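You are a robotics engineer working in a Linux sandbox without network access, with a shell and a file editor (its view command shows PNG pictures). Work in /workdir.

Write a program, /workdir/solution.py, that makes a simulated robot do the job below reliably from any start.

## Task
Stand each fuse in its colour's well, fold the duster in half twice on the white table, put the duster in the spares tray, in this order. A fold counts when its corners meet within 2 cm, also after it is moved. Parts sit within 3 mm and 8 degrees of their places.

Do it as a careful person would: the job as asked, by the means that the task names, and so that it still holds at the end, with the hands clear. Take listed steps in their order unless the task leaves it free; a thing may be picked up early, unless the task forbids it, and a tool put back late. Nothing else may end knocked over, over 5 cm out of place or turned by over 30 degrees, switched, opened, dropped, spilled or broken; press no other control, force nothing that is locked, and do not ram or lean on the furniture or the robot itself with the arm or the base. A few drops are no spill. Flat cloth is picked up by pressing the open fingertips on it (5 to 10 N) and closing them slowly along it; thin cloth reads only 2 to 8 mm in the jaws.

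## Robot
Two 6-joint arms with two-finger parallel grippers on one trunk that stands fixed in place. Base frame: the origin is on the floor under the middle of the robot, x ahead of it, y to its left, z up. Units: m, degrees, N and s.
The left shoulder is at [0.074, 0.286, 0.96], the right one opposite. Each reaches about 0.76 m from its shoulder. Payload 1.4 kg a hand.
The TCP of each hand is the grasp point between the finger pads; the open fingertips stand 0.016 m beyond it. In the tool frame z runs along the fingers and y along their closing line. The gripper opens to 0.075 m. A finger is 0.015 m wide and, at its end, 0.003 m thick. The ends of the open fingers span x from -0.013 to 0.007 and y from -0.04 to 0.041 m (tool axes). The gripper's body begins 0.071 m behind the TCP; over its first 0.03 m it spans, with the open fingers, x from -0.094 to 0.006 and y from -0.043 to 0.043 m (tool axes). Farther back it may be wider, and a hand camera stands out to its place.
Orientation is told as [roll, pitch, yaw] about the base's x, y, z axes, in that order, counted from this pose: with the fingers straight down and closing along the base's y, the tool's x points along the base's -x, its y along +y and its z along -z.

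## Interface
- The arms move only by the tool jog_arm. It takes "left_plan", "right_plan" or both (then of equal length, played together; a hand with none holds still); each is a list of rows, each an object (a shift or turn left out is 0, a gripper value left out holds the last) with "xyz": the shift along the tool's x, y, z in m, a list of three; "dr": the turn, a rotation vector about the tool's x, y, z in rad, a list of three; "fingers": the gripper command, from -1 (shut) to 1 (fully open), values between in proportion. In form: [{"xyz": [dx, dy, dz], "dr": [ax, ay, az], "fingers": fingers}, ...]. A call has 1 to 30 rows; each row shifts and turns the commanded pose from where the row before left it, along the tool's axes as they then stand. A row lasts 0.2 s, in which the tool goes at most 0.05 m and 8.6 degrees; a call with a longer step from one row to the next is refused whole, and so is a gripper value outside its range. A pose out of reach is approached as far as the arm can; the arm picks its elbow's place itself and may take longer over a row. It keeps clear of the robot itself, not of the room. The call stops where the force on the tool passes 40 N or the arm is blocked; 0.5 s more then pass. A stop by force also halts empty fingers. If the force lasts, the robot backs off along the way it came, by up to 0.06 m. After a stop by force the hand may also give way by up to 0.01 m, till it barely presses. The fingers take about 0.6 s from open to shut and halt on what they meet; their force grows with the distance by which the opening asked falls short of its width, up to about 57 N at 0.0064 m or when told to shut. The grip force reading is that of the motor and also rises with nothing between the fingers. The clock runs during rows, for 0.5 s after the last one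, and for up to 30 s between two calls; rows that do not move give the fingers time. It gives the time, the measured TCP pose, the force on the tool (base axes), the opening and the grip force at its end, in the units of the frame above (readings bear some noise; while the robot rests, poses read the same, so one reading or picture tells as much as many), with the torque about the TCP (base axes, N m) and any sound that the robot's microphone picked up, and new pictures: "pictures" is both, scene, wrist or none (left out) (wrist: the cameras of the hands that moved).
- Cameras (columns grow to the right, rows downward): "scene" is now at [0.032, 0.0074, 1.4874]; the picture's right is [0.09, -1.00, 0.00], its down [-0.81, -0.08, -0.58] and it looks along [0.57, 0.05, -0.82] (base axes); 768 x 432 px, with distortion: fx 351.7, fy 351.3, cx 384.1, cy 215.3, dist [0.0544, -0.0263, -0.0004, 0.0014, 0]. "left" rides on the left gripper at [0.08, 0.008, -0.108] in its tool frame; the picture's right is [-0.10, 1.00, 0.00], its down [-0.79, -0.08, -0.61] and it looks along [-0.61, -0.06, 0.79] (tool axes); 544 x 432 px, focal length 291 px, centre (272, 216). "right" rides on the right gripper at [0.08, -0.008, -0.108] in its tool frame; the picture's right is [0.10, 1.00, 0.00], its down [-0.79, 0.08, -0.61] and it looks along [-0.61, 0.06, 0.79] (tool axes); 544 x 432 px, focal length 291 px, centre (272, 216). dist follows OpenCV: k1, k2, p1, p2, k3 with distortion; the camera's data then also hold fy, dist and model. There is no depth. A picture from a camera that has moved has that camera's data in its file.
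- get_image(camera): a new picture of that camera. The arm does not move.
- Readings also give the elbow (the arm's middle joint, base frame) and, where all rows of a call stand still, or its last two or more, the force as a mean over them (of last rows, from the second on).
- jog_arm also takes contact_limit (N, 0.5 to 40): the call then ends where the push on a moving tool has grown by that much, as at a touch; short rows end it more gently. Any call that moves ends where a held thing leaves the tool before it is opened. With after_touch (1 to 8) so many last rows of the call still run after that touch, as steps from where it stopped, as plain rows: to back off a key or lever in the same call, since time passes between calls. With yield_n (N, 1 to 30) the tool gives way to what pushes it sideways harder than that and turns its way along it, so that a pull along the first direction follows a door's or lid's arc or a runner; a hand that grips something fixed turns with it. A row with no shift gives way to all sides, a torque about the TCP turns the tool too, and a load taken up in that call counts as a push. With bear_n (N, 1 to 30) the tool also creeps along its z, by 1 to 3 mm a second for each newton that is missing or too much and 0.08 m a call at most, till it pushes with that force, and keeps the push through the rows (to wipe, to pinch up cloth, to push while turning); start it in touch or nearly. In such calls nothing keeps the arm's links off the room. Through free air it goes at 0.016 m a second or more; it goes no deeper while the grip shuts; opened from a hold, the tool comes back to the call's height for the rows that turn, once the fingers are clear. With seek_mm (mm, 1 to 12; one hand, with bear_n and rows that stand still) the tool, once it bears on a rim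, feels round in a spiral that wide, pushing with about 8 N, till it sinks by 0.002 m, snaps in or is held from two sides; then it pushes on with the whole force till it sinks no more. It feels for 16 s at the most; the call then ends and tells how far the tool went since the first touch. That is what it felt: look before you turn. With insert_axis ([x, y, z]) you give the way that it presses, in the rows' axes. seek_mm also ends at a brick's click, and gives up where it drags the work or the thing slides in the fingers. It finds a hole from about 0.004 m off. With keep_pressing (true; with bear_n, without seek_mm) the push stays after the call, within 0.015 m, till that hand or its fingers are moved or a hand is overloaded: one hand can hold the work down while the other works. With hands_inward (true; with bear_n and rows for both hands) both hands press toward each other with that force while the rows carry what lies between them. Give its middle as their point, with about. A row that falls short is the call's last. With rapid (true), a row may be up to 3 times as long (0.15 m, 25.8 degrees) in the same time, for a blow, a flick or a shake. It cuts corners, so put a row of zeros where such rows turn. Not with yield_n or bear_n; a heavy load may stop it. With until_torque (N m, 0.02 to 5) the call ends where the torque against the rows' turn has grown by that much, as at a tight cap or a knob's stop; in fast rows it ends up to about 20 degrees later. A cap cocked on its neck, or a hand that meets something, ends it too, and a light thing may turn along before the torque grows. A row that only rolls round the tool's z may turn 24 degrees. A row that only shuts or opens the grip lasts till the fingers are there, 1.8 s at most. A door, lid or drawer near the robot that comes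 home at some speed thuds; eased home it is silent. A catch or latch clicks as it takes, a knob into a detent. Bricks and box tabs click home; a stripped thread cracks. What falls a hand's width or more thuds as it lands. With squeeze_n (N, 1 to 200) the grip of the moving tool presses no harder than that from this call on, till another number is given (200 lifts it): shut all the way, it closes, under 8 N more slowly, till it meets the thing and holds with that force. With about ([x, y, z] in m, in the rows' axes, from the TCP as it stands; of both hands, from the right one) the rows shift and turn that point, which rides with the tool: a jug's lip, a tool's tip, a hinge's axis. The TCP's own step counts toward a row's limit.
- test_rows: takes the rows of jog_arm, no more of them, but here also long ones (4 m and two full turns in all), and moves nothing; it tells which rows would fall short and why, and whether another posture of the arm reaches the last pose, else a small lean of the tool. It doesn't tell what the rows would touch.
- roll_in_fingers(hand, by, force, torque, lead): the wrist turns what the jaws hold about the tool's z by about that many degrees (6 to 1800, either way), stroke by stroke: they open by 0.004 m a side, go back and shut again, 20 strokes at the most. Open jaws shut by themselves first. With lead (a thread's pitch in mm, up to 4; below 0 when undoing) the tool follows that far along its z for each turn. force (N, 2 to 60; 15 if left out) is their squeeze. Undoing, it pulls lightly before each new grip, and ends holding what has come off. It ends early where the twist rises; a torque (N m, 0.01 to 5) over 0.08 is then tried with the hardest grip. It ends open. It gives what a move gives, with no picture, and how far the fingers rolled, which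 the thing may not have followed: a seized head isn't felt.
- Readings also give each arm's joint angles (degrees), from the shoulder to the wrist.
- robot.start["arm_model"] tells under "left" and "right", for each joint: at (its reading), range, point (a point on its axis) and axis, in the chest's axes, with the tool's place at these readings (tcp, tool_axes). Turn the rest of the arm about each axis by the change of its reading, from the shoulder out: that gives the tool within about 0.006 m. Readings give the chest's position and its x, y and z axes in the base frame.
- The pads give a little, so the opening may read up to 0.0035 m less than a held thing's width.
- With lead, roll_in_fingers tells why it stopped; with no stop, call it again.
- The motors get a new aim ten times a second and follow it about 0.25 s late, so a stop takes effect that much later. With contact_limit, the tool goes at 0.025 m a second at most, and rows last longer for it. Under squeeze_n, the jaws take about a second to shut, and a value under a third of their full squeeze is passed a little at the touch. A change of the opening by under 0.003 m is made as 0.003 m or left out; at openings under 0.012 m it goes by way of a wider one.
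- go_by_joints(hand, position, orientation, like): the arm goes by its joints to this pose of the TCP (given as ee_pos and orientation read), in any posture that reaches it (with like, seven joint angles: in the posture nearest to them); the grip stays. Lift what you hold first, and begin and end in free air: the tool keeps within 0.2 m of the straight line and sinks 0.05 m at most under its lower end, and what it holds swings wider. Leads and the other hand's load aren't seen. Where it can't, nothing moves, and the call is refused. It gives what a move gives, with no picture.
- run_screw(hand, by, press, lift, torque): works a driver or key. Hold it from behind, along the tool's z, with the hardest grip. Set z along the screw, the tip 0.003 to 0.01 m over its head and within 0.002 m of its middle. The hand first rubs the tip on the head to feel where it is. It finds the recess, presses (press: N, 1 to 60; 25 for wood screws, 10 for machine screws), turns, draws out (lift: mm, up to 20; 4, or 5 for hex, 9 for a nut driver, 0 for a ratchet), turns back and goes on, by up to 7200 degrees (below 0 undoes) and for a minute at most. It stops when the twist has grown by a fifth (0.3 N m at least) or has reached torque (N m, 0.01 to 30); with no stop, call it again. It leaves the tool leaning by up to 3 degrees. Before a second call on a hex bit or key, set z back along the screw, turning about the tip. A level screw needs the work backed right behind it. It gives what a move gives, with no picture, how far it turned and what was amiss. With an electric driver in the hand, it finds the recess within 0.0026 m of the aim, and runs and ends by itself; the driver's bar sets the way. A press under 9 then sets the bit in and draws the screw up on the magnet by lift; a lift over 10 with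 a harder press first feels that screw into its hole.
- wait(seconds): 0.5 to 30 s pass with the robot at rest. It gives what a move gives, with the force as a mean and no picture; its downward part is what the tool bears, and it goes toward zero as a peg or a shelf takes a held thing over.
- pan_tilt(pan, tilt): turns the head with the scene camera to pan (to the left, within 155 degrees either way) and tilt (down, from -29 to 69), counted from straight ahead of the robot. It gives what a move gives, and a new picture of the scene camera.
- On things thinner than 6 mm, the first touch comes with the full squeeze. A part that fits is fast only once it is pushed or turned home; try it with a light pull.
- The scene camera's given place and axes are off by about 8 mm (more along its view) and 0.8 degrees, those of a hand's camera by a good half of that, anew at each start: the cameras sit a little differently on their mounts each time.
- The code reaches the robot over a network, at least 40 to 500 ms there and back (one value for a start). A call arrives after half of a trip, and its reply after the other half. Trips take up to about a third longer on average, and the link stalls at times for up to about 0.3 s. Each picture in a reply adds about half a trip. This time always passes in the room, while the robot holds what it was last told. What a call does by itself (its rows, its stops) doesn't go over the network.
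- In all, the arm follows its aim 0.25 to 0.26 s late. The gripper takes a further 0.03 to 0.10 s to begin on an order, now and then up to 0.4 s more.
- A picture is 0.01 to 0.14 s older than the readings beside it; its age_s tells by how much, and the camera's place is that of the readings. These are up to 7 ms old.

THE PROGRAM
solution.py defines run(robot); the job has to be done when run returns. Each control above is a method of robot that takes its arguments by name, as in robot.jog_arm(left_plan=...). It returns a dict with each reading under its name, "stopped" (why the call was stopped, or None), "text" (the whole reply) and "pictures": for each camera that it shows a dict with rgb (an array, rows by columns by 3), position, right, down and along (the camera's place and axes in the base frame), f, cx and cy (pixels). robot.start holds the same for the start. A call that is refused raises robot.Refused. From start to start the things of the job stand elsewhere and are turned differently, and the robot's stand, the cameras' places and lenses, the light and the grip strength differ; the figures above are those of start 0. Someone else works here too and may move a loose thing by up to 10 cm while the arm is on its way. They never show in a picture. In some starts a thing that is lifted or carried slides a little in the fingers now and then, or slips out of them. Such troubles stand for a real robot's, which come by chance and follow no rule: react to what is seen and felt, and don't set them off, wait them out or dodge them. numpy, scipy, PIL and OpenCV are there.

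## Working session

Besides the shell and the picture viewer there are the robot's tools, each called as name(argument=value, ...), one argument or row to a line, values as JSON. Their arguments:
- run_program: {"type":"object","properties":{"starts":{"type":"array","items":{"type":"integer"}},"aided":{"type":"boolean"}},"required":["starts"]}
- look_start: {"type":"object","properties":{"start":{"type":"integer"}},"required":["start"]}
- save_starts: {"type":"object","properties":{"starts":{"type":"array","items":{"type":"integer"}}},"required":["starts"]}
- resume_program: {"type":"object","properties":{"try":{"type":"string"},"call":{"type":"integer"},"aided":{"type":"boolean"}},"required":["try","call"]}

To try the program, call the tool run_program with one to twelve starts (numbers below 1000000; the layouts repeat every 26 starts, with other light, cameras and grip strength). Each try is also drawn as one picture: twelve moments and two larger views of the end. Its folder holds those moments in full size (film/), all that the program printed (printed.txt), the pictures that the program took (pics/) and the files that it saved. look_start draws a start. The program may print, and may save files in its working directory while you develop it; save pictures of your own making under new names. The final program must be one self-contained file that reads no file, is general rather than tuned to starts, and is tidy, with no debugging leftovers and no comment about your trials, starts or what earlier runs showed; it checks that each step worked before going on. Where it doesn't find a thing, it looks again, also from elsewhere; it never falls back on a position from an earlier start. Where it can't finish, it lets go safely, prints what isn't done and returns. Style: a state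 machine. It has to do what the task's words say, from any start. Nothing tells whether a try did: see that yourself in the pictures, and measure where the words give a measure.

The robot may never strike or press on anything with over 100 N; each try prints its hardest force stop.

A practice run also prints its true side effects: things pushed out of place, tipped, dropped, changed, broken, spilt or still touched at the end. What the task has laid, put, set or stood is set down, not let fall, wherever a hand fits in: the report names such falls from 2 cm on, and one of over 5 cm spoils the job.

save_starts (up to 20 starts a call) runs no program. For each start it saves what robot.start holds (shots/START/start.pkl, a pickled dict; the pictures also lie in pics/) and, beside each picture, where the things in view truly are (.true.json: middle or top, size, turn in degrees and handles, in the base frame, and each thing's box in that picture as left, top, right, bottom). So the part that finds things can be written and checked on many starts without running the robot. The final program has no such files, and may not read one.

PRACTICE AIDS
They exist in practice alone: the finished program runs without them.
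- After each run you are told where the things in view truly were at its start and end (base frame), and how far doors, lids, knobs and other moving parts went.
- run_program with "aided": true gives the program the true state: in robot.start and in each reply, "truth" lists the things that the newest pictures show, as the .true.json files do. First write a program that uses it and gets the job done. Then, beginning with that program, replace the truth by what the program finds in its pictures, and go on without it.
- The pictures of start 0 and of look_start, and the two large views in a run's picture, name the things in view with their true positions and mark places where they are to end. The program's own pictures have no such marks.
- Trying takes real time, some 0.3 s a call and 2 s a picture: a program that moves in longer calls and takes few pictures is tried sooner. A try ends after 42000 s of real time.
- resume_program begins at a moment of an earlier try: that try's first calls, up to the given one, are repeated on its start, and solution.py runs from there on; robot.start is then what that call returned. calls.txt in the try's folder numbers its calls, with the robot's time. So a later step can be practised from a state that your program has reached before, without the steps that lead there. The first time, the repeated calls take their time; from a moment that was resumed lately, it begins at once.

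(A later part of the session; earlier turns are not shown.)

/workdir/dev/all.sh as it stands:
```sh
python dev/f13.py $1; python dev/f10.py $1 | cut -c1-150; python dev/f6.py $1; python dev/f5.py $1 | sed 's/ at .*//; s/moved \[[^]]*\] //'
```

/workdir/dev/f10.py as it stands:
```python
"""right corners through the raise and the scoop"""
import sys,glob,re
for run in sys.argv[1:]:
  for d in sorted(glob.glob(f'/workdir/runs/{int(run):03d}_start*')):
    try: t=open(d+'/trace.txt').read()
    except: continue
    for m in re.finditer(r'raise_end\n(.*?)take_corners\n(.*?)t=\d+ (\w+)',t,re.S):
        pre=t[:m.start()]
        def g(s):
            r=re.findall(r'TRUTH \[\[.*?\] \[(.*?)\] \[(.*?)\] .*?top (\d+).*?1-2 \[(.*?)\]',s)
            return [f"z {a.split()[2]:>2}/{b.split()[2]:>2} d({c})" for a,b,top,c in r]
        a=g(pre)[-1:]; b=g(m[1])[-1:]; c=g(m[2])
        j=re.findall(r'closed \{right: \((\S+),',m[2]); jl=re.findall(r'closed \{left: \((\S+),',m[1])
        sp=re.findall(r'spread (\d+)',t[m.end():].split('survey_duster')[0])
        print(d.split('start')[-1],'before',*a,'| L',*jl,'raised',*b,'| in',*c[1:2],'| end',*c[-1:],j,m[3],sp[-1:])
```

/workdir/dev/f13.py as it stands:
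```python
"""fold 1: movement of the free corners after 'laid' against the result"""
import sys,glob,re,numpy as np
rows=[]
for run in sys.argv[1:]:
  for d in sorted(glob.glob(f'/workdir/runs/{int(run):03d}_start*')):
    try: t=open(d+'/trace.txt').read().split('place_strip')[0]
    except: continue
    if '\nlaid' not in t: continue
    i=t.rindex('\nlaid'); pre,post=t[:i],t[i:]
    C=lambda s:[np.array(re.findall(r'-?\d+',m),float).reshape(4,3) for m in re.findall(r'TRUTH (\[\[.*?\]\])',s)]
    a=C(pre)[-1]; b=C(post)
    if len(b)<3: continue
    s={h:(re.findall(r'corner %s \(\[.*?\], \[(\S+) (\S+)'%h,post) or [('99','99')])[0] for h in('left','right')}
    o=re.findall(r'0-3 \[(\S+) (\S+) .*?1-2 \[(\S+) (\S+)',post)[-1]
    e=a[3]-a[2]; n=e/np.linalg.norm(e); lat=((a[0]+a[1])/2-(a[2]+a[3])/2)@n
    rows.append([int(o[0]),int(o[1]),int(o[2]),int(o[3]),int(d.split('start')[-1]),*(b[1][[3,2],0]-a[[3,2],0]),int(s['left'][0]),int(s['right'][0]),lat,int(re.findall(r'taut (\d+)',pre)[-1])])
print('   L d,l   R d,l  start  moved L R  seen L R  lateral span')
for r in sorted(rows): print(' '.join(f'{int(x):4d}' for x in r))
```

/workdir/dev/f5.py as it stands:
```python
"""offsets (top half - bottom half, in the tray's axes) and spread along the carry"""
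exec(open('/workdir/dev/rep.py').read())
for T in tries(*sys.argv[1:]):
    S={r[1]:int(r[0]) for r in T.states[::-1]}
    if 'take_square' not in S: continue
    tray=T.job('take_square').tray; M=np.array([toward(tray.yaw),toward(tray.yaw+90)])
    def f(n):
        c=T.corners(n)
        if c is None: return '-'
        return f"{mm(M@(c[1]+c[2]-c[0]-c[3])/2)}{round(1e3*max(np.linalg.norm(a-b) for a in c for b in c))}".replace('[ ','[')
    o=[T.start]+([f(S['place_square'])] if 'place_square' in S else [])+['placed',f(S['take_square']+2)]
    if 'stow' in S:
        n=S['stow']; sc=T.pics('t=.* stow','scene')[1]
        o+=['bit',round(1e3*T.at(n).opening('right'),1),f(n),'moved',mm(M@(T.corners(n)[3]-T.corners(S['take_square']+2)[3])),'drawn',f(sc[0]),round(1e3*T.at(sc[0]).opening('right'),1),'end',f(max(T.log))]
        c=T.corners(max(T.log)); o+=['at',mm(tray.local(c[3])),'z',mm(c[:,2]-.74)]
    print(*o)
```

run_program(
  starts=[728,729,730,731,732,733,734,735,736,737,738,739],
  aided=true,
)

```text
start 728: the program ran to its end; ended at 525 s after 286 calls; force stops 0; side effects: none; picture: runs/070_start728/film.png
truly, at the start (base frame, m): green spare fuse middle [0.397, -0.263, 0.769], turned -96.0 degrees; red spare fuse middle [0.496, -0.064, 0.769], turned -45.0 degrees; blue spare fuse middle [0.402, -0.377, 0.769], turned -85.0 degrees; yellow spare fuse middle [0.382, -0.162, 0.769], turned -106.0 degrees; white spare fuse middle [0.405, -0.336, 0.769], turned -78.0 degrees; duster middle [0.502, 0.25, 0.762], its own corners [[0.434, 0.33, 0.741], [0.428, 0.2, 0.768], [0.493, 0.147, 0.741], [0.597, 0.379, 0.741]], 29% lying open; white table top [0.581, 0.05, 0.74], turned -77.0 degrees; spares tray top [0.642, -0.243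, 0.744], turned -77.0 degrees; spares tray middle [0.612, -0.25, 0.755], turned -77.0 degrees
truly, at the end (base frame, m): green spare fuse middle [0.465, -0.178, 0.773], turned -96.0 degrees; red spare fuse middle [0.477, -0.227, 0.773], turned -36.0 degrees; blue spare fuse middle [0.487, -0.277, 0.773], turned -85.0 degrees; yellow spare fuse middle [0.499, -0.328, 0.773], turned -109.0 degrees; white spare fuse middle [0.511, -0.378, 0.773], turned -129.0 degrees; duster middle [0.639, -0.258, 0.75], its own corners [[0.558, -0.172, 0.748], [0.558, -0.16, 0.747], [0.56, -0.163, 0.756], [0.558, -0.173, 0.747]], 25% lying open; white table top [0.581, 0.05, 0.74], turned -77.0 degrees; spares tray top [0.642, -0.243, 0.744], turned -77.0 degrees; spares tray middle [0.612, -0.25, 0.755], turned -77.0 degrees
The job is done.

start 729: the program ran to its end; ended at 510 s after 274 calls; force stops 0; side effects: none; picture: runs/070_start729/film.png
truly, at the start (base frame, m): green spare fuse middle [0.306, -0.33, 0.769], turned -76.0 degrees; red spare fuse middle [0.301, -0.127, 0.769], turned -52.0 degrees; blue spare fuse middle [0.342, -0.467, 0.769], turned -68.0 degrees; yellow spare fuse middle [0.304, -0.233, 0.769], turned -93.0 degrees; white spare fuse middle [0.323, -0.42, 0.769], turned -92.0 degrees; duster middle [0.469, 0.184, 0.762], its own corners [[0.407, 0.269, 0.741], [0.392, 0.139, 0.768], [0.453, 0.082, 0.741], [0.573, 0.306, 0.741]], 29% lying open; white table top [0.533, -0.021, 0.74], turned -81.0 degrees; spares tray top [0.574, -0.318, 0.744], turned -81.0 degrees; spares tray middle [0.544, -0.323, 0.755], turned -81.0 degrees
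truly, at the end (base frame, m): green spare fuse middle [0.402, -0.24, 0.773], turned -76.0 degrees; red spare fuse middle [0.41, -0.291, 0.773], turned -51.0 degrees; blue spare fuse middle [0.419, -0.342, 0.773], turned -27.0 degrees; yellow spare fuse middle [0.425, -0.392, 0.773], turned -92.0 degrees; white spare fuse middle [0.433, -0.443, 0.773], turned -92.0 degrees; duster middle [0.566, -0.338, 0.75], its own corners [[0.477, -0.262, 0.75], [0.493, -0.236, 0.745], [0.491, -0.24, 0.747], [0.476, -0.262, 0.748]], 26% lying open; white table top [0.533, -0.021, 0.74], turned -81.0 degrees; spares tray top [0.574, -0.318, 0.744], turned -81.0 degrees; spares tray middle [0.544, -0.323, 0.755], turned -81.0 degrees
The job is done.

start 730: the program ran to its end; ended at 598 s after 303 calls; force stops 0; side effects: none; picture: runs/070_start730/film.png
truly, at the start (base frame, m): green spare fuse middle [0.388, -0.235, 0.769], turned -63.0 degrees; red spare fuse middle [0.471, -0.045, 0.769], turned -35.0 degrees; blue spare fuse middle [0.535, -0.426, 0.769], turned -95.0 degrees; yellow spare fuse middle [0.379, -0.176, 0.769], turned -88.0 degrees; white spare fuse middle [0.423, -0.347, 0.769], turned -59.0 degrees; duster middle [0.492, 0.272, 0.762], its own corners [[0.421, 0.349, 0.741], [0.42, 0.219, 0.768], [0.487, 0.169, 0.741], [0.581, 0.404, 0.741]], 29% lying open; white table top [0.579, 0.076, 0.74], turned -75.0 degrees; spares tray top [0.653, -0.215, 0.744], turned -75.0 degrees; spares tray middle [0.623, -0.223, 0.755], turned -75.0 degrees
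truly, at the end (base frame, m): green spare fuse middle [0.473, -0.157, 0.773], turned -64.0 degrees; red spare fuse middle [0.487, -0.207, 0.773], turned -35.0 degrees; blue spare fuse middle [0.5, -0.257, 0.773], turned -94.0 degrees; yellow spare fuse middle [0.513, -0.306, 0.773], turned -88.0 degrees; white spare fuse middle [0.526, -0.356, 0.773], turned -59.0 degrees; duster middle [0.65, -0.236, 0.749], its own corners [[0.576, -0.143, 0.747], [0.574, -0.141, 0.748], [0.573, -0.142, 0.755], [0.569, -0.145, 0.745]], 25% lying open; white table top [0.579, 0.076, 0.74], turned -75.0 degrees; spares tray top [0.653, -0.215, 0.744], turned -75.0 degrees; spares tray middle [0.623, -0.223, 0.755], turned -75.0 degrees
The job is done.

start 731: the program ran to its end; ended at 514 s after 278 calls; force stops 0; side effects: none; picture: runs/070_start731/film.png
truly, at the start (base frame, m): green spare fuse middle [0.298, -0.284, 0.769], turned -94.0 degrees; red spare fuse middle [0.269, -0.168, 0.769], turned -86.0 degrees; blue spare fuse middle [0.311, -0.423, 0.769], turned -100.0 degrees; yellow spare fuse middle [0.285, -0.218, 0.769], turned -92.0 degrees; white spare fuse middle [0.3, -0.333, 0.769], turned -75.0 degrees; duster middle [0.479, 0.199, 0.762], its own corners [[0.423, 0.288, 0.741], [0.398, 0.16, 0.768], [0.455, 0.098, 0.741], [0.592, 0.312, 0.741]], 29% lying open; white table top [0.527, -0.01, 0.74], turned -86.0 degrees; spares tray top [0.545, -0.31, 0.744], turned -86.0 degrees; spares tray middle [0.514, -0.312, 0.755], turned -86.0 degrees
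truly, at the end (base frame, m): green spare fuse middle [0.38, -0.219, 0.773], turned -137.0 degrees; red spare fuse middle [0.383, -0.27, 0.773], turned -138.0 degrees; blue spare fuse middle [0.388, -0.322, 0.773], turned -97.0 degrees; yellow spare fuse middle [0.391, -0.373, 0.773], turned -57.0 degrees; white spare fuse middle [0.395, -0.424, 0.773], turned -75.0 degrees; duster middle [0.537, -0.31, 0.749], its own corners [[0.448, -0.226, 0.746], [0.445, -0.226, 0.748], [0.442, -0.226, 0.75], [0.449, -0.231, 0.745]], 26% lying open; white table top [0.527, -0.01, 0.74], turned -86.0 degrees; spares tray top [0.545, -0.31, 0.744], turned -86.0 degrees; spares tray middle [0.514, -0.312, 0.755], turned -86.0 degrees
The job is done.

start 732: the program ran to its end; ended at 518 s after 275 calls; force stops 0; side effects: none; picture: runs/070_start732/film.png
truly, at the start (base frame, m): green spare fuse middle [0.323, -0.283, 0.769], turned -110.0 degrees; red spare fuse middle [0.284, -0.19, 0.769], turned -66.0 degrees; blue spare fuse middle [0.373, -0.461, 0.769], turned -56.0 degrees; yellow spare fuse middle [0.292, -0.111, 0.769], turned -104.0 degrees; white spare fuse middle [0.33, -0.337, 0.769], turned -80.0 degrees; duster middle [0.428, 0.215, 0.762], its own corners [[0.36, 0.296, 0.741], [0.353, 0.166, 0.768], [0.418, 0.112, 0.741], [0.524, 0.343, 0.741]], 29% lying open; white table top [0.504, 0.014, 0.74], turned -78.0 degrees; spares tray top [0.563, -0.28, 0.744], turned -78.0 degrees; spares tray middle [0.532, -0.286, 0.755], turned -78.0 degrees
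truly, at the end (base frame, m): green spare fuse middle [0.387, -0.213, 0.773], turned -110.0 degrees; red spare fuse middle [0.397, -0.263, 0.773], turned -87.0 degrees; blue spare fuse middle [0.408, -0.312, 0.773], turned -56.0 degrees; yellow spare fuse middle [0.419, -0.362, 0.773], turned -113.0 degrees; white spare fuse middle [0.429, -0.413, 0.773], turned -80.0 degrees; duster middle [0.559, -0.298, 0.749], its own corners [[0.479, -0.215, 0.747], [0.466, -0.207, 0.745], [0.465, -0.218, 0.749], [0.473, -0.219, 0.745]], 26% lying open; white table top [0.504, 0.014, 0.74], turned -78.0 degrees; spares tray top [0.563, -0.28, 0.744], turned -78.0 degrees; spares tray middle [0.532, -0.286, 0.755], turned -78.0 degrees
The job is done.

start 733: the program ran to its end; ended at 516 s after 290 calls; force stops 0; side effects: none; picture: runs/070_start733/film.png
truly, at the start (base frame, m): green spare fuse middle [0.278, -0.343, 0.769], turned -86.0 degrees; red spare fuse middle [0.401, -0.155, 0.769], turned -119.0 degrees; blue spare fuse middle [0.302, -0.462, 0.769], turned -82.0 degrees; yellow spare fuse middle [0.286, -0.249, 0.769], turned -69.0 degrees; white spare fuse middle [0.277, -0.414, 0.769], turned -82.0 degrees; duster middle [0.454, 0.16, 0.762], its own corners [[0.396, 0.248, 0.741], [0.374, 0.119, 0.768], [0.433, 0.059, 0.741], [0.563, 0.277, 0.741]], 29% lying open; white table top [0.508, -0.048, 0.74], turned -84.0 degrees; spares tray top [0.534, -0.346, 0.744], turned -84.0 degrees; spares tray middle [0.503, -0.35, 0.755], turned -84.0 degrees
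truly, at the end (base frame, m): green spare fuse middle [0.367, -0.26, 0.773], turned -117.0 degrees; red spare fuse middle [0.372, -0.312, 0.773], turned -119.0 degrees; blue spare fuse middle [0.377, -0.363, 0.773], turned -52.0 degrees; yellow spare fuse middle [0.382, -0.413, 0.773], turned -89.0 degrees; white spare fuse middle [0.387, -0.465, 0.773], turned -113.0 degrees; duster middle [0.527, -0.348, 0.749], its own corners [[0.436, -0.267, 0.747], [0.436, -0.263, 0.748], [0.436, -0.263, 0.75], [0.437, -0.27, 0.745]], 25% lying open; white table top [0.508, -0.048, 0.74], turned -84.0 degrees; spares tray top [0.534, -0.346, 0.744], turned -84.0 degrees; spares tray middle [0.503, -0.35, 0.755], turned -84.0 degrees
The job is done.

start 734: the program ran to its end; ended at 484 s after 258 calls; force stops 0; side effects: none; picture: runs/070_start734/film.png
truly, at the start (base frame, m): green spare fuse middle [0.244, -0.33, 0.769], turned -75.0 degrees; red spare fuse middle [0.279, -0.18, 0.769], turned -113.0 degrees; blue spare fuse middle [0.249, -0.452, 0.769], turned -67.0 degrees; yellow spare fuse middle [0.251, -0.22, 0.769], turned -80.0 degrees; white spare fuse middle [0.25, -0.405, 0.769], turned -85.0 degrees; duster middle [0.451, 0.155, 0.762], its own corners [[0.396, 0.244, 0.741], [0.37, 0.117, 0.768], [0.426, 0.054, 0.741], [0.565, 0.267, 0.741]], 29% lying open; white table top [0.497, -0.055, 0.74], turned -86.0 degrees; spares tray top [0.511, -0.355, 0.744], turned -86.0 degrees; spares tray middle [0.48, -0.357, 0.755], turned -86.0 degrees
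truly, at the end (base frame, m): green spare fuse middle [0.347, -0.263, 0.773], turned -146.0 degrees; red spare fuse middle [0.35, -0.314, 0.773], turned -137.0 degrees; blue spare fuse middle [0.353, -0.365, 0.773], turned -126.0 degrees; yellow spare fuse middle [0.356, -0.416, 0.773], turned -131.0 degrees; white spare fuse middle [0.36, -0.467, 0.773], turned -146.0 degrees; duster middle [0.504, -0.36, 0.749], its own corners [[0.408, -0.289, 0.746], [0.408, -0.279, 0.747], [0.407, -0.282, 0.75], [0.41, -0.287, 0.745]], 25% lying open; white table top [0.497, -0.055, 0.74], turned -86.0 degrees; spares tray top [0.511, -0.355, 0.744], turned -86.0 degrees; spares tray middle [0.48, -0.357, 0.755], turned -86.0 degrees
The job is done.

start 735: the program ran to its end; ended at 520 s after 262 calls; force stops 0; side effects: none; picture: runs/070_start735/film.png
truly, at the start (base frame, m): green spare fuse middle [0.346, -0.268, 0.769], turned -77.0 degrees; red spare fuse middle [0.345, -0.072, 0.769], turned -89.0 degrees; blue spare fuse middle [0.474, -0.442, 0.769], turned -98.0 degrees; yellow spare fuse middle [0.299, -0.18, 0.769], turned -73.0 degrees; white spare fuse middle [0.337, -0.315, 0.769], turned -67.0 degrees; duster middle [0.425, 0.256, 0.762], its own corners [[0.354, 0.333, 0.741], [0.354, 0.203, 0.768], [0.421, 0.153, 0.741], [0.514, 0.389, 0.741]], 29% lying open; white table top [0.513, 0.06, 0.74], turned -75.0 degrees; spares tray top [0.589, -0.23, 0.744], turned -75.0 degrees; spares tray middle [0.559, -0.238, 0.755], turned -75.0 degrees
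truly, at the end (base frame, m): green spare fuse middle [0.41, -0.173, 0.773], turned -110.0 degrees; red spare fuse middle [0.422, -0.222, 0.773], turned -89.0 degrees; blue spare fuse middle [0.436, -0.272, 0.773], turned -99.0 degrees; yellow spare fuse middle [0.449, -0.321, 0.773], turned -87.0 degrees; white spare fuse middle [0.463, -0.371, 0.773], turned -67.0 degrees; duster middle [0.583, -0.243, 0.751], its own corners [[0.493, -0.167, 0.746], [0.49, -0.157, 0.745], [0.49, -0.162, 0.749], [0.49, -0.173, 0.745]], 24% lying open; white table top [0.513, 0.06, 0.74], turned -75.0 degrees; spares tray top [0.589, -0.23, 0.744], turned -75.0 degrees; spares tray middle [0.559, -0.238, 0.755], turned -75.0 degrees
The job is done.

start 736: the program ran to its end; ended at 457 s after 257 calls; force stops 0; side effects: none; picture: runs/070_start736/film.png
truly, at the start (base frame, m): green spare fuse middle [0.317, -0.218, 0.769], turned -60.0 degrees; red spare fuse middle [0.285, -0.092, 0.769], turned -85.0 degrees; blue spare fuse middle [0.364, -0.336, 0.769], turned -61.0 degrees; yellow spare fuse middle [0.292, -0.139, 0.769], turned -83.0 degrees; white spare fuse middle [0.337, -0.283, 0.769], turned -91.0 degrees; duster middle [0.402, 0.316, 0.762], its own corners [[0.329, 0.391, 0.741], [0.331, 0.261, 0.768], [0.4, 0.212, 0.741], [0.488, 0.45, 0.741]], 29% lying open; white table top [0.493, 0.121, 0.74], turned -74.0 degrees; spares tray top [0.575, -0.167, 0.744], turned -74.0 degrees; spares tray middle [0.545, -0.176, 0.755], turned -74.0 degrees
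truly, at the end (base frame, m): green spare fuse middle [0.394, -0.114, 0.773], turned -73.0 degrees; red spare fuse middle [0.408, -0.164, 0.773], turned -125.0 degrees; blue spare fuse middle [0.422, -0.212, 0.773], turned -62.0 degrees; yellow spare fuse middle [0.437, -0.262, 0.773], turned -73.0 degrees; white spare fuse middle [0.452, -0.311, 0.773], turned -91.0 degrees; duster middle [0.571, -0.178, 0.749], its own corners [[0.472, -0.114, 0.746], [0.462, -0.109, 0.745], [0.462, -0.119, 0.747], [0.471, -0.117, 0.745]], 26% lying open; white table top [0.493, 0.121, 0.74], turned -74.0 degrees; spares tray top [0.575, -0.167, 0.744], turned -74.0 degrees; spares tray middle [0.545, -0.176, 0.755], turned -74.0 degrees
The job is done.

start 737: the program ran to its end; ended at 471 s after 279 calls; force stops 0; side effects: none; picture: runs/070_start737/film.png
truly, at the start (base frame, m): green spare fuse middle [0.271, -0.331, 0.769], turned -81.0 degrees; red spare fuse middle [0.283, -0.128, 0.769], turned -116.0 degrees; blue spare fuse middle [0.303, -0.453, 0.769], turned -103.0 degrees; yellow spare fuse middle [0.26, -0.198, 0.769], turned -113.0 degrees; white spare fuse middle [0.3, -0.408, 0.769], turned -74.0 degrees; duster middle [0.437, 0.182, 0.762], its own corners [[0.376, 0.267, 0.741], [0.359, 0.138, 0.768], [0.42, 0.08, 0.741], [0.542, 0.303, 0.741]], 29% lying open; white table top [0.5, -0.024, 0.74], turned -82.0 degrees; spares tray top [0.538, -0.321, 0.744], turned -82.0 degrees; spares tray middle [0.507, -0.326, 0.755], turned -82.0 degrees
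truly, at the end (base frame, m): green spare fuse middle [0.367, -0.243, 0.773], turned -121.0 degrees; red spare fuse middle [0.374, -0.293, 0.773], turned -146.0 degrees; blue spare fuse middle [0.381, -0.344, 0.773], turned -104.0 degrees; yellow spare fuse middle [0.389, -0.395, 0.773], turned -163.0 degrees; white spare fuse middle [0.396, -0.445, 0.773], turned -125.0 degrees; duster middle [0.53, -0.321, 0.749], its own corners [[0.43, -0.264, 0.748], [0.431, -0.236, 0.745], [0.429, -0.246, 0.748], [0.432, -0.264, 0.746]], 26% lying open; white table top [0.5, -0.024, 0.74], turned -82.0 degrees; spares tray top [0.538, -0.321, 0.744], turned -82.0 degrees; spares tray middle [0.507, -0.326, 0.755], turned -82.0 degrees
The job is done.

start 738: the program ran to its end; ended at 477 s after 283 calls; force stops 0; side effects: none; picture: runs/070_start738/film.png
truly, at the start (base frame, m): green spare fuse middle [0.333, -0.297, 0.769], turned -60.0 degrees; red spare fuse middle [0.296, -0.118, 0.769], turned -77.0 degrees; blue spare fuse middle [0.362, -0.415, 0.769], turned -109.0 degrees; yellow spare fuse middle [0.31, -0.249, 0.769], turned -71.0 degrees; white spare fuse middle [0.34, -0.364, 0.769], turned -54.0 degrees; duster middle [0.413, 0.233, 0.762], its own corners [[0.342, 0.309, 0.741], [0.342, 0.179, 0.768], [0.41, 0.129, 0.741], [0.502, 0.366, 0.741]], 29% lying open; white table top [0.501, 0.037, 0.74], turned -75.0 degrees; spares tray top [0.577, -0.254, 0.744], turned -75.0 degrees; spares tray middle [0.547, -0.262, 0.755], turned -75.0 degrees
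truly, at the end (base frame, m): green spare fuse middle [0.397, -0.197, 0.773], turned -40.0 degrees; red spare fuse middle [0.411, -0.247, 0.773], turned -77.0 degrees; blue spare fuse middle [0.424, -0.295, 0.773], turned -79.0 degrees; yellow spare fuse middle [0.438, -0.345, 0.773], turned -70.0 degrees; white spare fuse middle [0.451, -0.394, 0.773], turned -54.0 degrees; duster middle [0.575, -0.272, 0.749], its own corners [[0.485, -0.189, 0.747], [0.488, -0.179, 0.746], [0.487, -0.187, 0.75], [0.485, -0.19, 0.745]], 26% lying open; white table top [0.501, 0.037, 0.74], turned -75.0 degrees; spares tray top [0.577, -0.254, 0.744], turned -75.0 degrees; spares tray middle [0.547, -0.262, 0.755], turned -75.0 degrees
The job is done.

start 739: the program ran to its end; ended at 502 s after 270 calls; force stops 0; side effects: none; picture: runs/070_start739/film.png
truly, at the start (base frame, m): green spare fuse middle [0.34, -0.308, 0.769], turned -90.0 degrees; red spare fuse middle [0.375, -0.114, 0.769], turned -90.0 degrees; blue spare fuse middle [0.396, -0.472, 0.769], turned -76.0 degrees; yellow spare fuse middle [0.33, -0.229, 0.769], turned -88.0 degrees; white spare fuse middle [0.348, -0.383, 0.769], turned -77.0 degrees; duster middle [0.446, 0.207, 0.762], its own corners [[0.376, 0.285, 0.741], [0.373, 0.155, 0.768], [0.44, 0.104, 0.741], [0.538, 0.338, 0.741]], 29% lying open; white table top [0.529, 0.009, 0.74], turned -76.0 degrees; spares tray top [0.597, -0.283, 0.744], turned -76.0 degrees; spares tray middle [0.567, -0.291, 0.755], turned -76.0 degrees
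truly, at the end (base frame, m): green spare fuse middle [0.419, -0.223, 0.773], turned -90.0 degrees; red spare fuse middle [0.431, -0.272, 0.773], turned -90.0 degrees; blue spare fuse middle [0.443, -0.321, 0.773], turned -76.0 degrees; yellow spare fuse middle [0.456, -0.371, 0.773], turned -88.0 degrees; white spare fuse middle [0.469, -0.421, 0.773], turned -77.0 degrees; duster middle [0.595, -0.295, 0.748], its own corners [[0.527, -0.197, 0.746], [0.518, -0.192, 0.746], [0.512, -0.204, 0.754], [0.523, -0.2, 0.745]], 26% lying open; white table top [0.529, 0.009, 0.74], turned -76.0 degrees; spares tray top [0.597, -0.283, 0.744], turned -76.0 degrees; spares tray middle [0.567, -0.291, 0.755], turned -76.0 degrees
The job is done.
```

```bash
cd /workdir && cp -r src /tmp/src_070 && sh dev/all.sh 070
```

```text
   L d,l   R d,l  start  moved L R  seen L R  lateral span
  -4    9    1    8  737    8  -11  -14  -10   18  331
  -3    6    4    9  728   25  -27   -8  -26   33  338
  -1    2    5    2  734    8  -17  -20  -15   34  349
  -1    6    2   10  731    9  -12   -3   -4    7  343
   0    3    3    5  733    8  -12  -17  -13    5  344
   0    5   10    3  729    8  -14  -21  -10   24  344
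   1    2    5    6  738   15  -19   -7  -14    6  336
  15    8    2    6  735    1   -3  -20    5   -4  347
  17    3    4    6  739    7  -13  -10    0   -5  339
  18    5    1    9  732   -5    3  -23    7   -8  341
  20   -1    5    5  736    1   -2  -24    8   -8  338
  27    7    2   15  730    5   -6  -17   -3   -2  339
728 before z 11/ 1 d(3 11 10) | L 6.2 raised z 10/ 1 d(3 11 9) | in z 10/ 1 d(2 10 9) | end z 33/34 d(4 6 -1) ['2.7'] fold_over ['21']
729 before z 12/ 1 d(9 6 11) | L 4.2 raised z  8/ 1 d(10 7 7) | in z 35/25 d(16 -11 10) | end z 28/31 d(9 -1 -3) ['2.4'] fold_over ['13']
730 before z 15/ 2 d(0 16 13) | L 8.1 raised z 28/19 d(2 16 9) | in z 28/18 d(2 16 10) | end z 26/26 d(3 10 0) ['2.5'] fold_over ['13']
731 before z 13/ 1 d(0 11 12) | L 6.2 raised z 14/ 4 d(0 11 10) | in z 30/25 d(4 11 5) | end z 32/31 d(1 10 1) ['2.5'] fold_over ['10']
732 before z  9/ 1 d(0 9 8) | L 7 raised z  7/ 1 d(-1 9 6) | in z  6/ 1 d(-5 8 5) | end z 33/32 d(10 -16 1) ['2.7'] fold_over ['20']
733 before z 10/ 1 d(2 5 9) | L 6.5 raised z 11/ 2 d(3 7 9) | in z 27/22 d(7 5 5) | end z 32/32 d(3 5 0) ['2.5'] fold_over ['10']
734 before z  9/ 1 d(3 4 8) | L 5.1 raised z 15/ 7 d(6 5 8) | in z 15/ 6 d(7 4 9) | end z 30/30 d(4 3 0) ['2.6'] fold_over ['14']
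735 before z 10/ 1 d(1 7 9) | L 6.7 raised z  9/ 1 d(0 8 8) | in z 32/18 d(10 -12 14) | end z 29/30 d(8 -10 -1) ['2.5'] fold_over ['27']
736 before z 11/ 1 d(3 7 10) | L 7 raised z  6/ 1 d(3 7 5) | in z  3/ 1 d(-1 8 2) | end z 33/25 d(10 -19 8) ['2.6'] fold_over ['11']
737 before z 12/ 1 d(-1 9 11) | L 6.2 raised z  9/ 1 d(3 8 8) | in z 29/18 d(14 -13 11) | end z 29/30 d(9 -12 -1) ['2.5'] fold_over ['57']
738 before z 12/ 1 d(4 7 11) | L 6.5 raised z  7/ 1 d(3 5 6) | in z 31/18 d(13 -13 13) | end z 27/28 d(9 -15 -1) ['2.7'] fold_over ['16']
739 before z 10/ 1 d(2 8 9) | L 7 raised z  7/ 1 d(0 8 6) | in z  6/ 1 d(-2 8 5) | end z 28/ 8 d(8 -10 20) ['2.5'] fold_over ['30']
728 shift (25 -8) seen 22 jaw 2.7 inset (30 12) tip (25 -22) slid (-2 3) fin (0 17) spread 21 z (8) yaw 12 size (189 186)
729 shift (30 -9) seen 25 jaw 2.4 inset (30 11) tip (39 -27) slid (-5 1) fin (6 6) spread 13 z (7) yaw 10 size (205 192)
730 shift (29 -13) seen 24 jaw 2.5 inset (38 31) tip (15 -36) slid (-1 0) fin (3 5) spread 13 z (11) yaw 15 size (189 189)
731 shift (23 -8) seen 21 jaw 2.5 inset (35 23) tip (39 -42) slid (-4 0) fin (-5 0) spread 10 z (8) yaw 12 size (192 188)
732 shift (36 -13) seen 27 jaw 2.7 inset (34 9) tip (31 -32) slid (-7 3) fin (-11 6) spread 20 z (12) yaw 16 size (192 194)
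733 shift (22 -8) seen 21 jaw 2.5 inset (29 9) tip (25 -29) slid (0 0) fin (3 -6) spread 10 z (5) yaw 13 size (194 188)
734 shift (16 -5) seen 19 jaw 2.6 inset (29 7) tip (30 -25) slid (0 0) fin (0 12) spread 14 z (6) yaw 14 size (190 187)
735 shift (24 -6) seen 19 jaw 2.5 inset (28 16) tip (36 -26) slid (-15 15) fin (0 19) spread 27 z (5) yaw 17 size (192 194)
736 shift (28 -10) seen 23 jaw 2.4 inset (39 3) tip (37 -32) slid (-15 17) fin (-3 4) spread 11 z (9) yaw 14 size (190 194)
737 shift (30 -5) seen 24 jaw 2.5 inset (29 10) tip (28 -20) slid (-7 2) fin (12 -33) spread 57 z (42) yaw 15 size (199 177)
738 shift (29 -5) seen 22 jaw 2.7 inset (37 14) tip (38 -37) slid (-3 -1) fin (6 7) spread 16 z (13) yaw 13 size (192 192)
739 shift (33 -9) seen 25 jaw 2.5 inset (35 15) tip (32 -46) slid (-18 19) fin (-9 -7) spread 30 z (25) yaw 11 size (188 189)
728 [0 17]21 placed [-1 18]21 bit 5.7 [-1 18]21 drawn [2 11]14 5.7 end [3 11]14
729 [6 7]13 placed [6 7]13 bit 8.4 [6 8]14 drawn [17 22]30 3.5 end [18 22]31
730 [3 5]13 placed [3 5]13 bit 5.9 [2 6]13 drawn [1 0]10 5.9 end [2 2]11
731 [-5  0]10 placed [-4  2]8 bit 6.4 [-4  2]8 drawn [-5  1]8 6.2 end [-5  3]10
732 [-11   5]20 placed [-11   6]19 bit 3.5 [-10   8]18 drawn [-9  5]15 3.5 end [-9  6]15
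733 [4 -5]10 placed [2 -4]8 bit 5.9 [1 -3]7 drawn [0 4]6 5.9 end [0 6]9
734 [-2 12]14 placed [-1 13]14 bit 3.7 [-1 13]14 drawn [-1  9]11 3.5 end [-1  8]10
735 [-1 19]27 placed [1 19]27 bit 3.4 [0 19]26 drawn [0 9]14 3.4 end [1 11]16
736 [-3  4]11 placed [-4  4]12 bit 3.4 [-4  4]11 drawn [-10   1]14 3.4 end [-9  4]12
737 [16 -31]57 placed [17 -33]56 bit 10.5 [18 -31]56 drawn [2 19]29 10.5 end [2 23]28
738 [6 7]16 placed [5 7]13 bit 3.4 [5 8]13 drawn [3 6]11 3.4 end [4 6]11
739 [-9 -7]30 placed [-8 -3]25 bit 3.6 [-9 -3]25 drawn [-9 -3]19 3.6 end [-10   3]18
```

```bash
cd /workdir && cat dev/at.py; sed -n '/raise_end/,/fold_over/p' runs/070_start738/trace.txt | cut -c1-220; for r in 068 069; do python dev/f10.py $r | cut -c1-150; done
```

```text
"""at.py RUN 'regex' offsets(comma, in pictures before(-)/after(+) the line) cols scale crop starts..."""
import sys,re,cv2,numpy as np
run,pat,offs,cols,scale,crop,*starts=sys.argv[1:]; cols=int(cols); scale=float(scale); ims=[]
nth=0
if '@' in pat: pat,nth=pat.split('@'); nth=int(nth)
for s in starts:
    d=f'/workdir/runs/{int(run):03d}_start{s}'; L=open(d+'/trace.txt').read().split('\n')
    hits=[i for i,l in enumerate(L) if re.search(pat,l)]
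    if len(hits)<=(nth if nth>=0 else -nth-1): continue
    i=hits[nth]; pics=[(j,*re.match(r'\s*#(\d+) pic (\w)',l).groups()) for j,l in enumerate(L) if re.match(r'\s*#\d+ pic',l)]
    for o in map(int,offs.split(',')):
        c=[p for p in pics if p[0]<i] if o<0 else [p for p in pics if p[0]>i]
        try: _,n,cam=c[o if o<0 else o-1]
        except IndexError: continue
        im=cv2.imread(f'{d}/p{int(n):03d}{cam}.png')
        if crop!='-': x0,y0,x1,y1=map(int,crop.split(',')); im=im[y0:y1,x0:x1]
        if cam!='s': im=im[::-1,::-1]
        im=cv2.resize(im,None,fx=scale,fy=scale,interpolation=cv2.INTER_CUBIC if scale>1 else cv2.INTER_AREA); cv2.putText(im,f'{s}:{n}{cam}',(2,12),0,0.45,(255,0,0),1); ims.append(im)
h,w=max(i.shape[0] for i in ims),max(i.shape[1] for i in ims); out=np.zeros((h*-(-len(ims)//cols),w*cols,3),np.uint8)
for k,im in enumerate(ims): out[k//cols*h:k//cols*h+im.shape[0],k%cols*w:k%cols*w+im.shape[1]]=im
cv2.imwrite('/tmp/a.png',out); print(out.shape)
#204 t=347 raise_end
  #207 pic left
  corner left ([561.7 123.8 741.8], [3 -3 0], 0, 0.9509)
  #208 pic right
  corner right ([386.8 77.7 736.7], [2 -2 0], 0, 0.7231)
   arrive {left: [-1.8673 1.4747 -4.3651]} ([-0.4 -0.2 -0.1])
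   arrive {left: [0.8687 0.2192 1.3042]} ([-0.1 0.1 -0.2])
TRUTH [[291 440 8] [395 88 13] [393 80 1] [291 439 1]] top 13 | 0-3 [0 1 7] 1-2 [4 7 12] 2-3 [6 -373 0] spread 374
   pressed {left: ([-8.2 2.8 -4.3], 7.3)}
   pressed {left: ([-8.4 3.1 -4.7], 7.2)}
TRUTH [[296 431 8] [409 79 9] [404 72 1] [297 430 1]] top 21 | 0-3 [-1 1 7] 1-2 [7 5 8] 2-3 [11 -373 0] spread 375
   closed {left: (6.5, 12, [1 -13 -0])}
TRUTH [[296 432 8] [424 89 7] [422 83 1] [296 430 1]] top 48 | 0-3 [1 2 7] 1-2 [3 5 6] 2-3 [32 -368 0] spread 371
#216 t=368 take_corners
  #217 pic right
  corner right ([409.8 78.7 736.7], [9 -6 0], 12, 0.519)
  #218 pic right
   end [0.4106 0.0758 0.7327] seen-true [-7 -3 -6] 0.0225
   arrive {right: [1.1706 0.5353 2.6452]} ([-0.5 0.4 -0.4])
   pressed {right: ([2 -0.2 1.9], 2.8)}
TRUTH [[296 432 8] [425 91 6] [423 85 1] [296 430 1]] top 49 | 0-3 [1 2 7] 1-2 [3 5 5] 2-3 [33 -366 0] spread 370
  #224 pic right
   slid [7 -3 0] seen-true [0 4 -6] true-tip [-64 -48 6]
TRUTH [[296 432 8] [416 92 31] [400 101 18] [296 430 1]] top 48 | 0-3 [1 2 7] 1-2 [13 -13 13] 2-3 [15 -345 17] spread 361
  #226 pic right
   slid [6 -0 5] seen-true [16 -16 -23] true-tip [-30 -2 19]
TRUTH [[296 431 8] [417 94 27] [404 106 28] [296 430 1]] top 49 | 0-3 [0 1 7] 1-2 [9 -15 -1] 2-3 [20 -341 27] spread 359
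  #229 pic right
  #230 pic scene
   closed {right: (2.7, 0)}  rel tips [[-17 -14 16] [-26 1 17]]
#230 t=382 fold_over
625 before z  9/ 1 d(0 8 8) | L 4.9 raised z  7/ 1 d(3 7 6) | in z 20/ 5 d(11 -9 15) | end z 30/20 d(9 -19 10) ['2.4'] fold_over ['11']
627 before z 12/ 1 d(-1 13 11) | L 6.9 raised z  7/ 1 d(1 10 6) | in z  7/ 1 d(1 10 6) | end z 32/19 d(8 -12 13) ['2.3'] fold_over ['16']
628 before z 13/ 1 d(12 6 12) | L 3.8 raised z 19/ 5 d(32 17 14) | in z 19/ 5 d(32 17 14) | end z 15/28 d(28 14 -13) ['2.3'] fold_over ['36']
629 before z 10/ 1 d(3 5 9) | L 6.1 raised z  7/ 1 d(4 5 6) | in z  6/ 1 d(4 4 5) | end z 34/34 d(8 -16 0) ['2.7'] fold_over ['11']
630 before z 10/ 1 d(2 9 9) | L 6.2 raised z  6/ 1 d(4 6 5) | in z 22/18 d(11 -14 4) | end z 33/32 d(5 -13 1) ['2.4'] fold_over ['12']
632 before z 11/ 1 d(5 5 10) | L 6.8 raised z  8/ 1 d(3 7 7) | in z 18/ 1 d(14 -14 17) | end z 18/ 1 d(14 -14 17) ['2.1'] drop_step ['365']
632 before z  8/ 1 d(-2 5 7) | L 8.2 raised z  9/ 1 d(1 7 8) | in z 39/23 d(5 -16 16) | end z 39/23 d(5 -16 16) ['2.7'] fold_over ['24']
659 before z 10/ 1 d(2 9 9) | L 4.9 raised z  6/ 1 d(3 7 5) | in z 24/ 1 d(-2 11 23) | end z 24/ 1 d(-2 11 23) ['1.9'] drop_step ['372']
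659 before z  5/ 1 d(0 6 4) | L 6.5 raised z  9/ 1 d(6 7 8) | in z 33/25 d(11 1 8) | end z 28/29 d(6 0 -1) ['2.7'] fold_over ['15']
661 before z 12/ 1 d(8 4 11) | L 10.4 raised z 10/ 1 d(11 4 9) | in z 10/ 1 d(11 4 9) | end z 29/30 d(8 3 -1) ['2.4'] fold_over ['14']
662 before z 12/ 1 d(13 6 11) | L 10.8 raised z 11/ 1 d(19 6 10) | in z 37/20 d(26 0 17) | end z 18/28 d(22 -7 -10) ['2.8'] fold_over ['18']
664 before z 10/ 1 d(7 0 9) | L 3.8 raised z  5/ 1 d(2 -1 4) | in z  3/ 1 d(-3 7 2) | end z  9/ 1 d(-3 18 8) ['1.7'] drop_step ['369']
664 before z 15/ 1 d(-7 8 14) | L 5.2 raised z 13/ 1 d(-4 -1 12) | in z 13/ 1 d(-3 -1 12) | end z 31/26 d(-2 -4 5) ['2.9'] fold_over ['22']
668 before z 11/ 1 d(11 3 10) | L 3.6 raised z  8/ 1 d(15 7 7) | in z 32/22 d(21 -11 10) | end z 22/27 d(15 -3 -5) ['2.4'] fold_over ['28']
669 before z 11/ 1 d(6 4 10) | L 7.8 raised z 10/ 1 d(4 5 9) | in z 19/18 d(15 -22 1) | end z 31/32 d(10 -23 -1) ['2.4'] fold_over ['29']
685 before z 10/ 1 d(8 7 9) | L 8.7 raised z 23/15 d(7 12 8) | in z 24/15 d(8 10 9) | end z 27/29 d(6 7 -2) ['2.7'] fold_over ['13']
687 before z 11/ 1 d(5 6 10) | L 5.2 raised z  7/ 1 d(5 6 6) | in z  7/ 1 d(4 6 6) | end z 29/31 d(8 -12 -2) ['2.5'] fold_over ['19']
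688 before z  9/ 1 d(5 8 8) | L 7.3 raised z 20/14 d(6 9 6) | in z 28/29 d(4 6 -1) | end z 28/29 d(4 6 -1) ['2.6'] fold_over ['9']
690 before z 11/ 1 d(5 6 10) | L 6.3 raised z 18/ 6 d(3 8 12) | in z 36/29 d(7 10 7) | end z 34/34 d(3 5 0) ['2.4'] fold_over ['11']
694 before z 11/ 1 d(3 7 10) | L 7.6 raised z 12/ 1 d(4 8 11) | in z 12/ 1 d(4 8 11) | end z 30/30 d(3 5 0) ['2.6'] fold_over ['8']
695 before z 10/ 1 d(10 8 9) | L 12.2 raised z 14/ 1 d(11 10 13) | in z 13/ 4 d(9 11 9) | end z 28/34 d(12 6 -6) ['2.5'] fold_over ['23']
703 before z 11/ 1 d(-2 9 10) | L 6.3 raised z 11/ 2 d(1 9 9) | in z 11/ 3 d(1 9 8) | end z 30/30 d(2 6 0) ['2.6'] fold_over ['17']
705 before z  9/ 1 d(2 7 8) | L 2.5 raised z  9/ 1 d(10 8 8) | in z  9/ 1 d(8 8 8) | end z 27/30 d(9 4 -3) ['2.5'] fold_over ['16']
706 before z 11/ 1 d(3 2 10) | L 2.6 raised z 18/ 9 d(10 5 9) | in z 17/ 7 d(9 5 10) | end z 28/27 d(6 2 1) ['2.9'] fold_over ['28']
707 before z 10/ 1 d(5 7 9) | L 2.4 raised z 12/ 1 d(13 8 11) | in z 30/25 d(22 1 5) | end z 20/26 d(18 -1 -6) ['2.6'] fold_over ['17']
708 before z 11/ 1 d(-4 13 10) | L 2.6 raised z 37/36 d(3 12 1) | in z 37/36 d(2 12 1) | end z 20/21 d(1 7 -1) ['2.6'] fold_over ['19']
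710 before z 11/ 1 d(11 1 10) | L 5 raised z  8/ 1 d(-2 3 7) | in z 32/ 1 d(-4 -11 31) | end z 35/20 d(-1 -18 15) ['2.5'] fold_over ['28']
```

```bash
cd /workdir && for r in 063 064 065 066 067; do echo == $r; grep -h "^variant" runs/${r}_*/trace.txt | sort | uniq -c | cut -c1-200; python dev/f10.py $r | cut -c1-150 | sed 's/before z.*| L/L/'; done
```

```text
== 063
      6 variant {SQUARE_WAY: ((0.092, -0.022), (0.092, 0.036))}
      6 variant {}
391 L 4.8 raised z 16/ 2 d(8 10 14) | in z 16/ 2 d(8 10 14) | end z 30/33 d(8 5 -3) ['2.4'] fold_over ['5']
394 L 6.7 raised z 13/ 1 d(7 10 12) | in z 32/26 d(9 12 6) | end z 30/31 d(5 6 -1) ['2.5'] fold_over ['17']
396 L 6.4 raised z 10/ 1 d(-4 0 9) | in z 20/ 8 d(1 -1 12) | end z 16/13 d(-2 -5 3) ['2.4'] fold_over ['31']
399 L 9.5 raised z 17/ 1 d(8 7 16) | in z 16/ 6 d(8 7 10) | end z 27/29 d(9 2 -2) ['2.4'] fold_over ['17']
402 L 4.7 raised z 14/ 1 d(5 8 13) | in z 14/ 1 d(5 7 13) | end z 32/33 d(6 4 -1) ['2.6'] fold_over ['10']
408 L 6.8 raised z 11/ 1 d(5 9 10) | in z 29/24 d(9 7 5) | end z 29/30 d(4 5 -1) ['2.5'] fold_over ['13']
419 L 4.6 raised z 16/ 4 d(6 11 12) | in z 16/ 4 d(6 11 12) | end z 32/34 d(6 6 -2) ['2.5'] fold_over ['9']
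421 L 4.8 raised z 12/ 1 d(6 5 11) | in z 29/30 d(5 0 -1) | end z 29/30 d(5 0 -1) ['2.7'] fold_over ['18']
424 L 5.1 raised z 14/ 1 d(6 7 13) | in z 14/ 1 d(6 7 13) | end z 33/33 d(7 3 0) ['2.7'] fold_over ['9']
427 L 6.6 raised z 10/ 1 d(6 7 9) | in z 11/ 1 d(6 7 10) | end z 30/30 d(6 4 0) ['2.6'] fold_over ['9']
430 L 6.4 raised z 11/ 1 d(3 10 10) | in z 31/25 d(9 5 6) | end z 31/31 d(3 4 0) ['2.5'] fold_over ['9']
435 L 7.2 raised z 15/ 2 d(6 10 13) | in z 26/25 d(9 5 1) | end z 28/29 d(6 6 -1) ['2.7'] fold_over ['9']
== 064
     12 variant {}
442 L 6.2 raised z 12/ 1 d(6 8 11) | in z 10/ 1 d(5 8 9) | end z 29/31 d(6 6 -2) ['2.6'] fold_over ['16']
444 L 4.4 raised z 10/ 1 d(7 7 9) | in z 35/ 1 d(9 -5 34) | end z 34/11 d(9 -32 23) ['2.6'] fold_over ['28']
449 L 6.4 raised z 13/ 3 d(9 5 10) | in z 13/ 3 d(9 5 10) | end z 36/36 d(7 3 0) ['2.6'] fold_over ['28']
451 L 4.5 raised z 12/ 1 d(8 9 11) | in z 25/23 d(10 8 2) | end z 28/30 d(7 5 -2) ['2.5'] fold_over ['24']
452 L 7 raised z  6/ 1 d(7 3 5) | in z 33/20 d(14 -9 13) | end z 32/34 d(6 0 -2) ['2.6'] fold_over ['32']
455 L 7.3 raised z 11/ 1 d(4 7 10) | in z 11/ 1 d(4 7 10) | end z 30/30 d(4 4 0) ['2.6'] fold_over ['6']
458 L 6.8 raised z 12/ 3 d(3 13 9) | in z 13/ 1 d(3 13 12) | end z 32/34 d(5 5 -2) ['2.4'] fold_over ['15']
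459 L 6.2 raised z 12/ 1 d(5 9 11) | in z 12/ 1 d(5 9 11) | end z 31/33 d(5 5 -2) ['2.5'] fold_over ['6']
462 L 6.9 raised z  8/ 2 d(5 6 6) | in z  5/ 1 d(5 6 4) | end z 39/40 d(2 1 -1) ['2.5'] fold_over ['51']
464 L 7 raised z 10/ 1 d(5 7 9) | in z 32/25 d(9 10 7) | end z 29/30 d(4 5 -1) ['2.4'] fold_over ['10']
== 065
      3 variant {KNOCK: 1}
      3 variant {KNOCK: 2}
      6 variant {}
477 L 6.7 raised z 19/12 d(5 9 7) | in z 19/12 d(5 9 7) | end z 32/33 d(5 6 -1) ['2.6'] fold_over ['35']
491 L 6.4 raised z 20/ 9 d(7 7 11) | in z 34/26 d(11 9 8) | end z 36/37 d(7 3 -1) ['2.4'] fold_over ['151']
492 L 6.7 raised z  9/ 1 d(5 8 8) | in z 27/18 d(11 -8 9) | end z 31/27 d(7 -11 4) ['2.4'] fold_over ['25']
493 L 6.2 raised z 11/ 3 d(4 7 8) | in z 11/ 3 d(4 8 8) | end z 34/35 d(5 4 -1) ['2.5'] fold_over ['49']
523 L 6.6 raised z 10/ 1 d(-1 4 9) | in z 33/30 d(1 -2 3) | end z 33/30 d(1 -2 3) ['2.3'] fold_over ['22']
== 066
     12 variant {}
547 L 6.2 raised z 12/ 2 d(1 10 10) | in z 28/27 d(5 5 1) | end z 33/33 d(1 6 0) ['2.5'] fold_over ['38']
549 L 8.6 raised z 19/ 9 d(12 8 10) | in z 20/10 d(11 10 10) | end z 27/30 d(12 3 -3) ['2.5'] fold_over ['19']
550 L 4.8 raised z  6/ 1 d(9 1 5) | in z 13/ 1 d(5 2 12) | end z 19/ 1 d(4 5 18) ['0'] drop_step ['366']
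550 L 6.4 raised z  5/ 1 d(6 -1 4) | in z 28/ 9 d(75 124 19) | end z 28/ 9 d(74 123 19) ['1.9'] drop_step ['360']
551 L 7.1 raised z 12/ 1 d(1 8 11) | in z 32/31 d(2 6 1) | end z 32/31 d(2 6 1) ['2.5'] fold_over ['21']
552 L 4.8 raised z 10/ 1 d(1 8 9) | in z 29/29 d(1 6 0) | end z 29/29 d(1 6 0) ['2.6'] fold_over ['22']
554 L 3.8 raised z  8/ 1 d(-5 -3 7) | in z 17/ 1 d(-14 -1 16) | end z 37/18 d(3 -12 19) ['2.5'] fold_over ['27']
558 L 4.3 raised z  6/ 1 d(8 1 5) | in z  6/ 1 d(8 1 5) | end z 31/18 d(11 -12 13) ['2.5'] fold_over ['23']
560 L 6.7 raised z 10/ 1 d(5 8 9) | in z 32/32 d(5 5 0) | end z 32/32 d(5 5 0) ['2.6'] fold_over ['31']
564 L 4.8 raised z  9/ 1 d(5 7 8) | in z  9/ 1 d(5 7 8) | end z 31/32 d(7 1 -1) ['2.6'] fold_over ['42']
565 L 6.9 raised z 11/ 1 d(0 9 10) | in z 24/25 d(4 4 -1) | end z 29/30 d(0 8 -1) ['2.4'] fold_over ['20']
== 067
      6 variant {SLIP: 165, SWING: 0, LANDING: (0.045, -0.03), LAND_SPAN: 0.106, LAND_LEFT: -0.042}
      6 variant {}
573 L 4.2 raised z 33/28 d(0 10 5) | in z 33/28 d(0 10 5) | end z 25/31 d(3 52 -6) ['3.4'] fold_over ['54']
575 L 5.1 raised z 27/18 d(4 12 9) | in z 28/19 d(4 11 9) | end z 43/23 d(10 11 20) ['1.9'] drop_step ['374']
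575 L 3.8 raised z 27/25 d(-3 8 2) | in z 26/24 d(-3 8 2) | end z 23/22 d(-3 5 1) ['2.7'] fold_over ['18']
576 L 6.1 raised z  8/ 1 d(3 5 7) | in z 25/18 d(11 -13 7) | end z 36/34 d(8 -10 2) ['2.5'] fold_over ['10']
578 L 7.2 raised z 18/ 8 d(7 7 10) | in z 18/ 8 d(7 7 10) | end z 31/33 d(6 4 -2) ['2.7'] fold_over ['19']
583 L 4.8 raised z  9/ 1 d(7 5 8) | in z 10/ 1 d(7 6 9) | end z 33/35 d(6 0 -2) ['2.4'] fold_over ['14']
586 L 8.4 raised z 17/ 5 d(-5 3 12) | in z 14/ 2 d(-4 3 12) | end z 35/32 d(1 1 3) ['2.4'] fold_over ['18']
603 L 6.5 raised z 26/17 d(12 6 9) | in z 43/32 d(14 13 11) | end z 18/25 d(2 34 -7) ['3.1'] fold_over ['29']
606 L 6.1 raised z 28/18 d(3 13 10) | in z 34/26 d(3 16 8) | end z 18/25 d(-1 74 -7) ['2.6'] fold_over ['61']
607 L 7.2 raised z  8/ 1 d(4 5 7) | in z 25/18 d(10 -8 7) | end z 32/31 d(8 -9 1) ['2.5'] fold_over ['17']
610 L 6.9 raised z 26/19 d(5 10 7) | in z 26/17 d(5 10 9) | end z 32/23 d(11 13 9) ['1.7'] drop_step ['370']
610 L 6.9 raised z  7/ 1 d(4 5 6) | in z 33/33 d(6 -3 0) | end z 33/33 d(6 -3 0) ['2.6'] fold_over ['10']
616 L 8.7 raised z 32/21 d(9 11 11) | in z 40/29 d(9 15 11) | end z 14/25 d(4 71 -11) ['2.3'] fold_over ['91']
617 L 4.9 raised z 30/19 d(12 9 11) | in z 45/29 d(1 27 16) | end z 50/25 d(11 22 25) ['2.1'] fold_over ['89']
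```

```bash
cd /workdir && python dev/at.py 070 'take_corners' 1,3,4,5 4 0.62 - 731 734 738 735 739
```

```text
(1340, 1348, 3)
```

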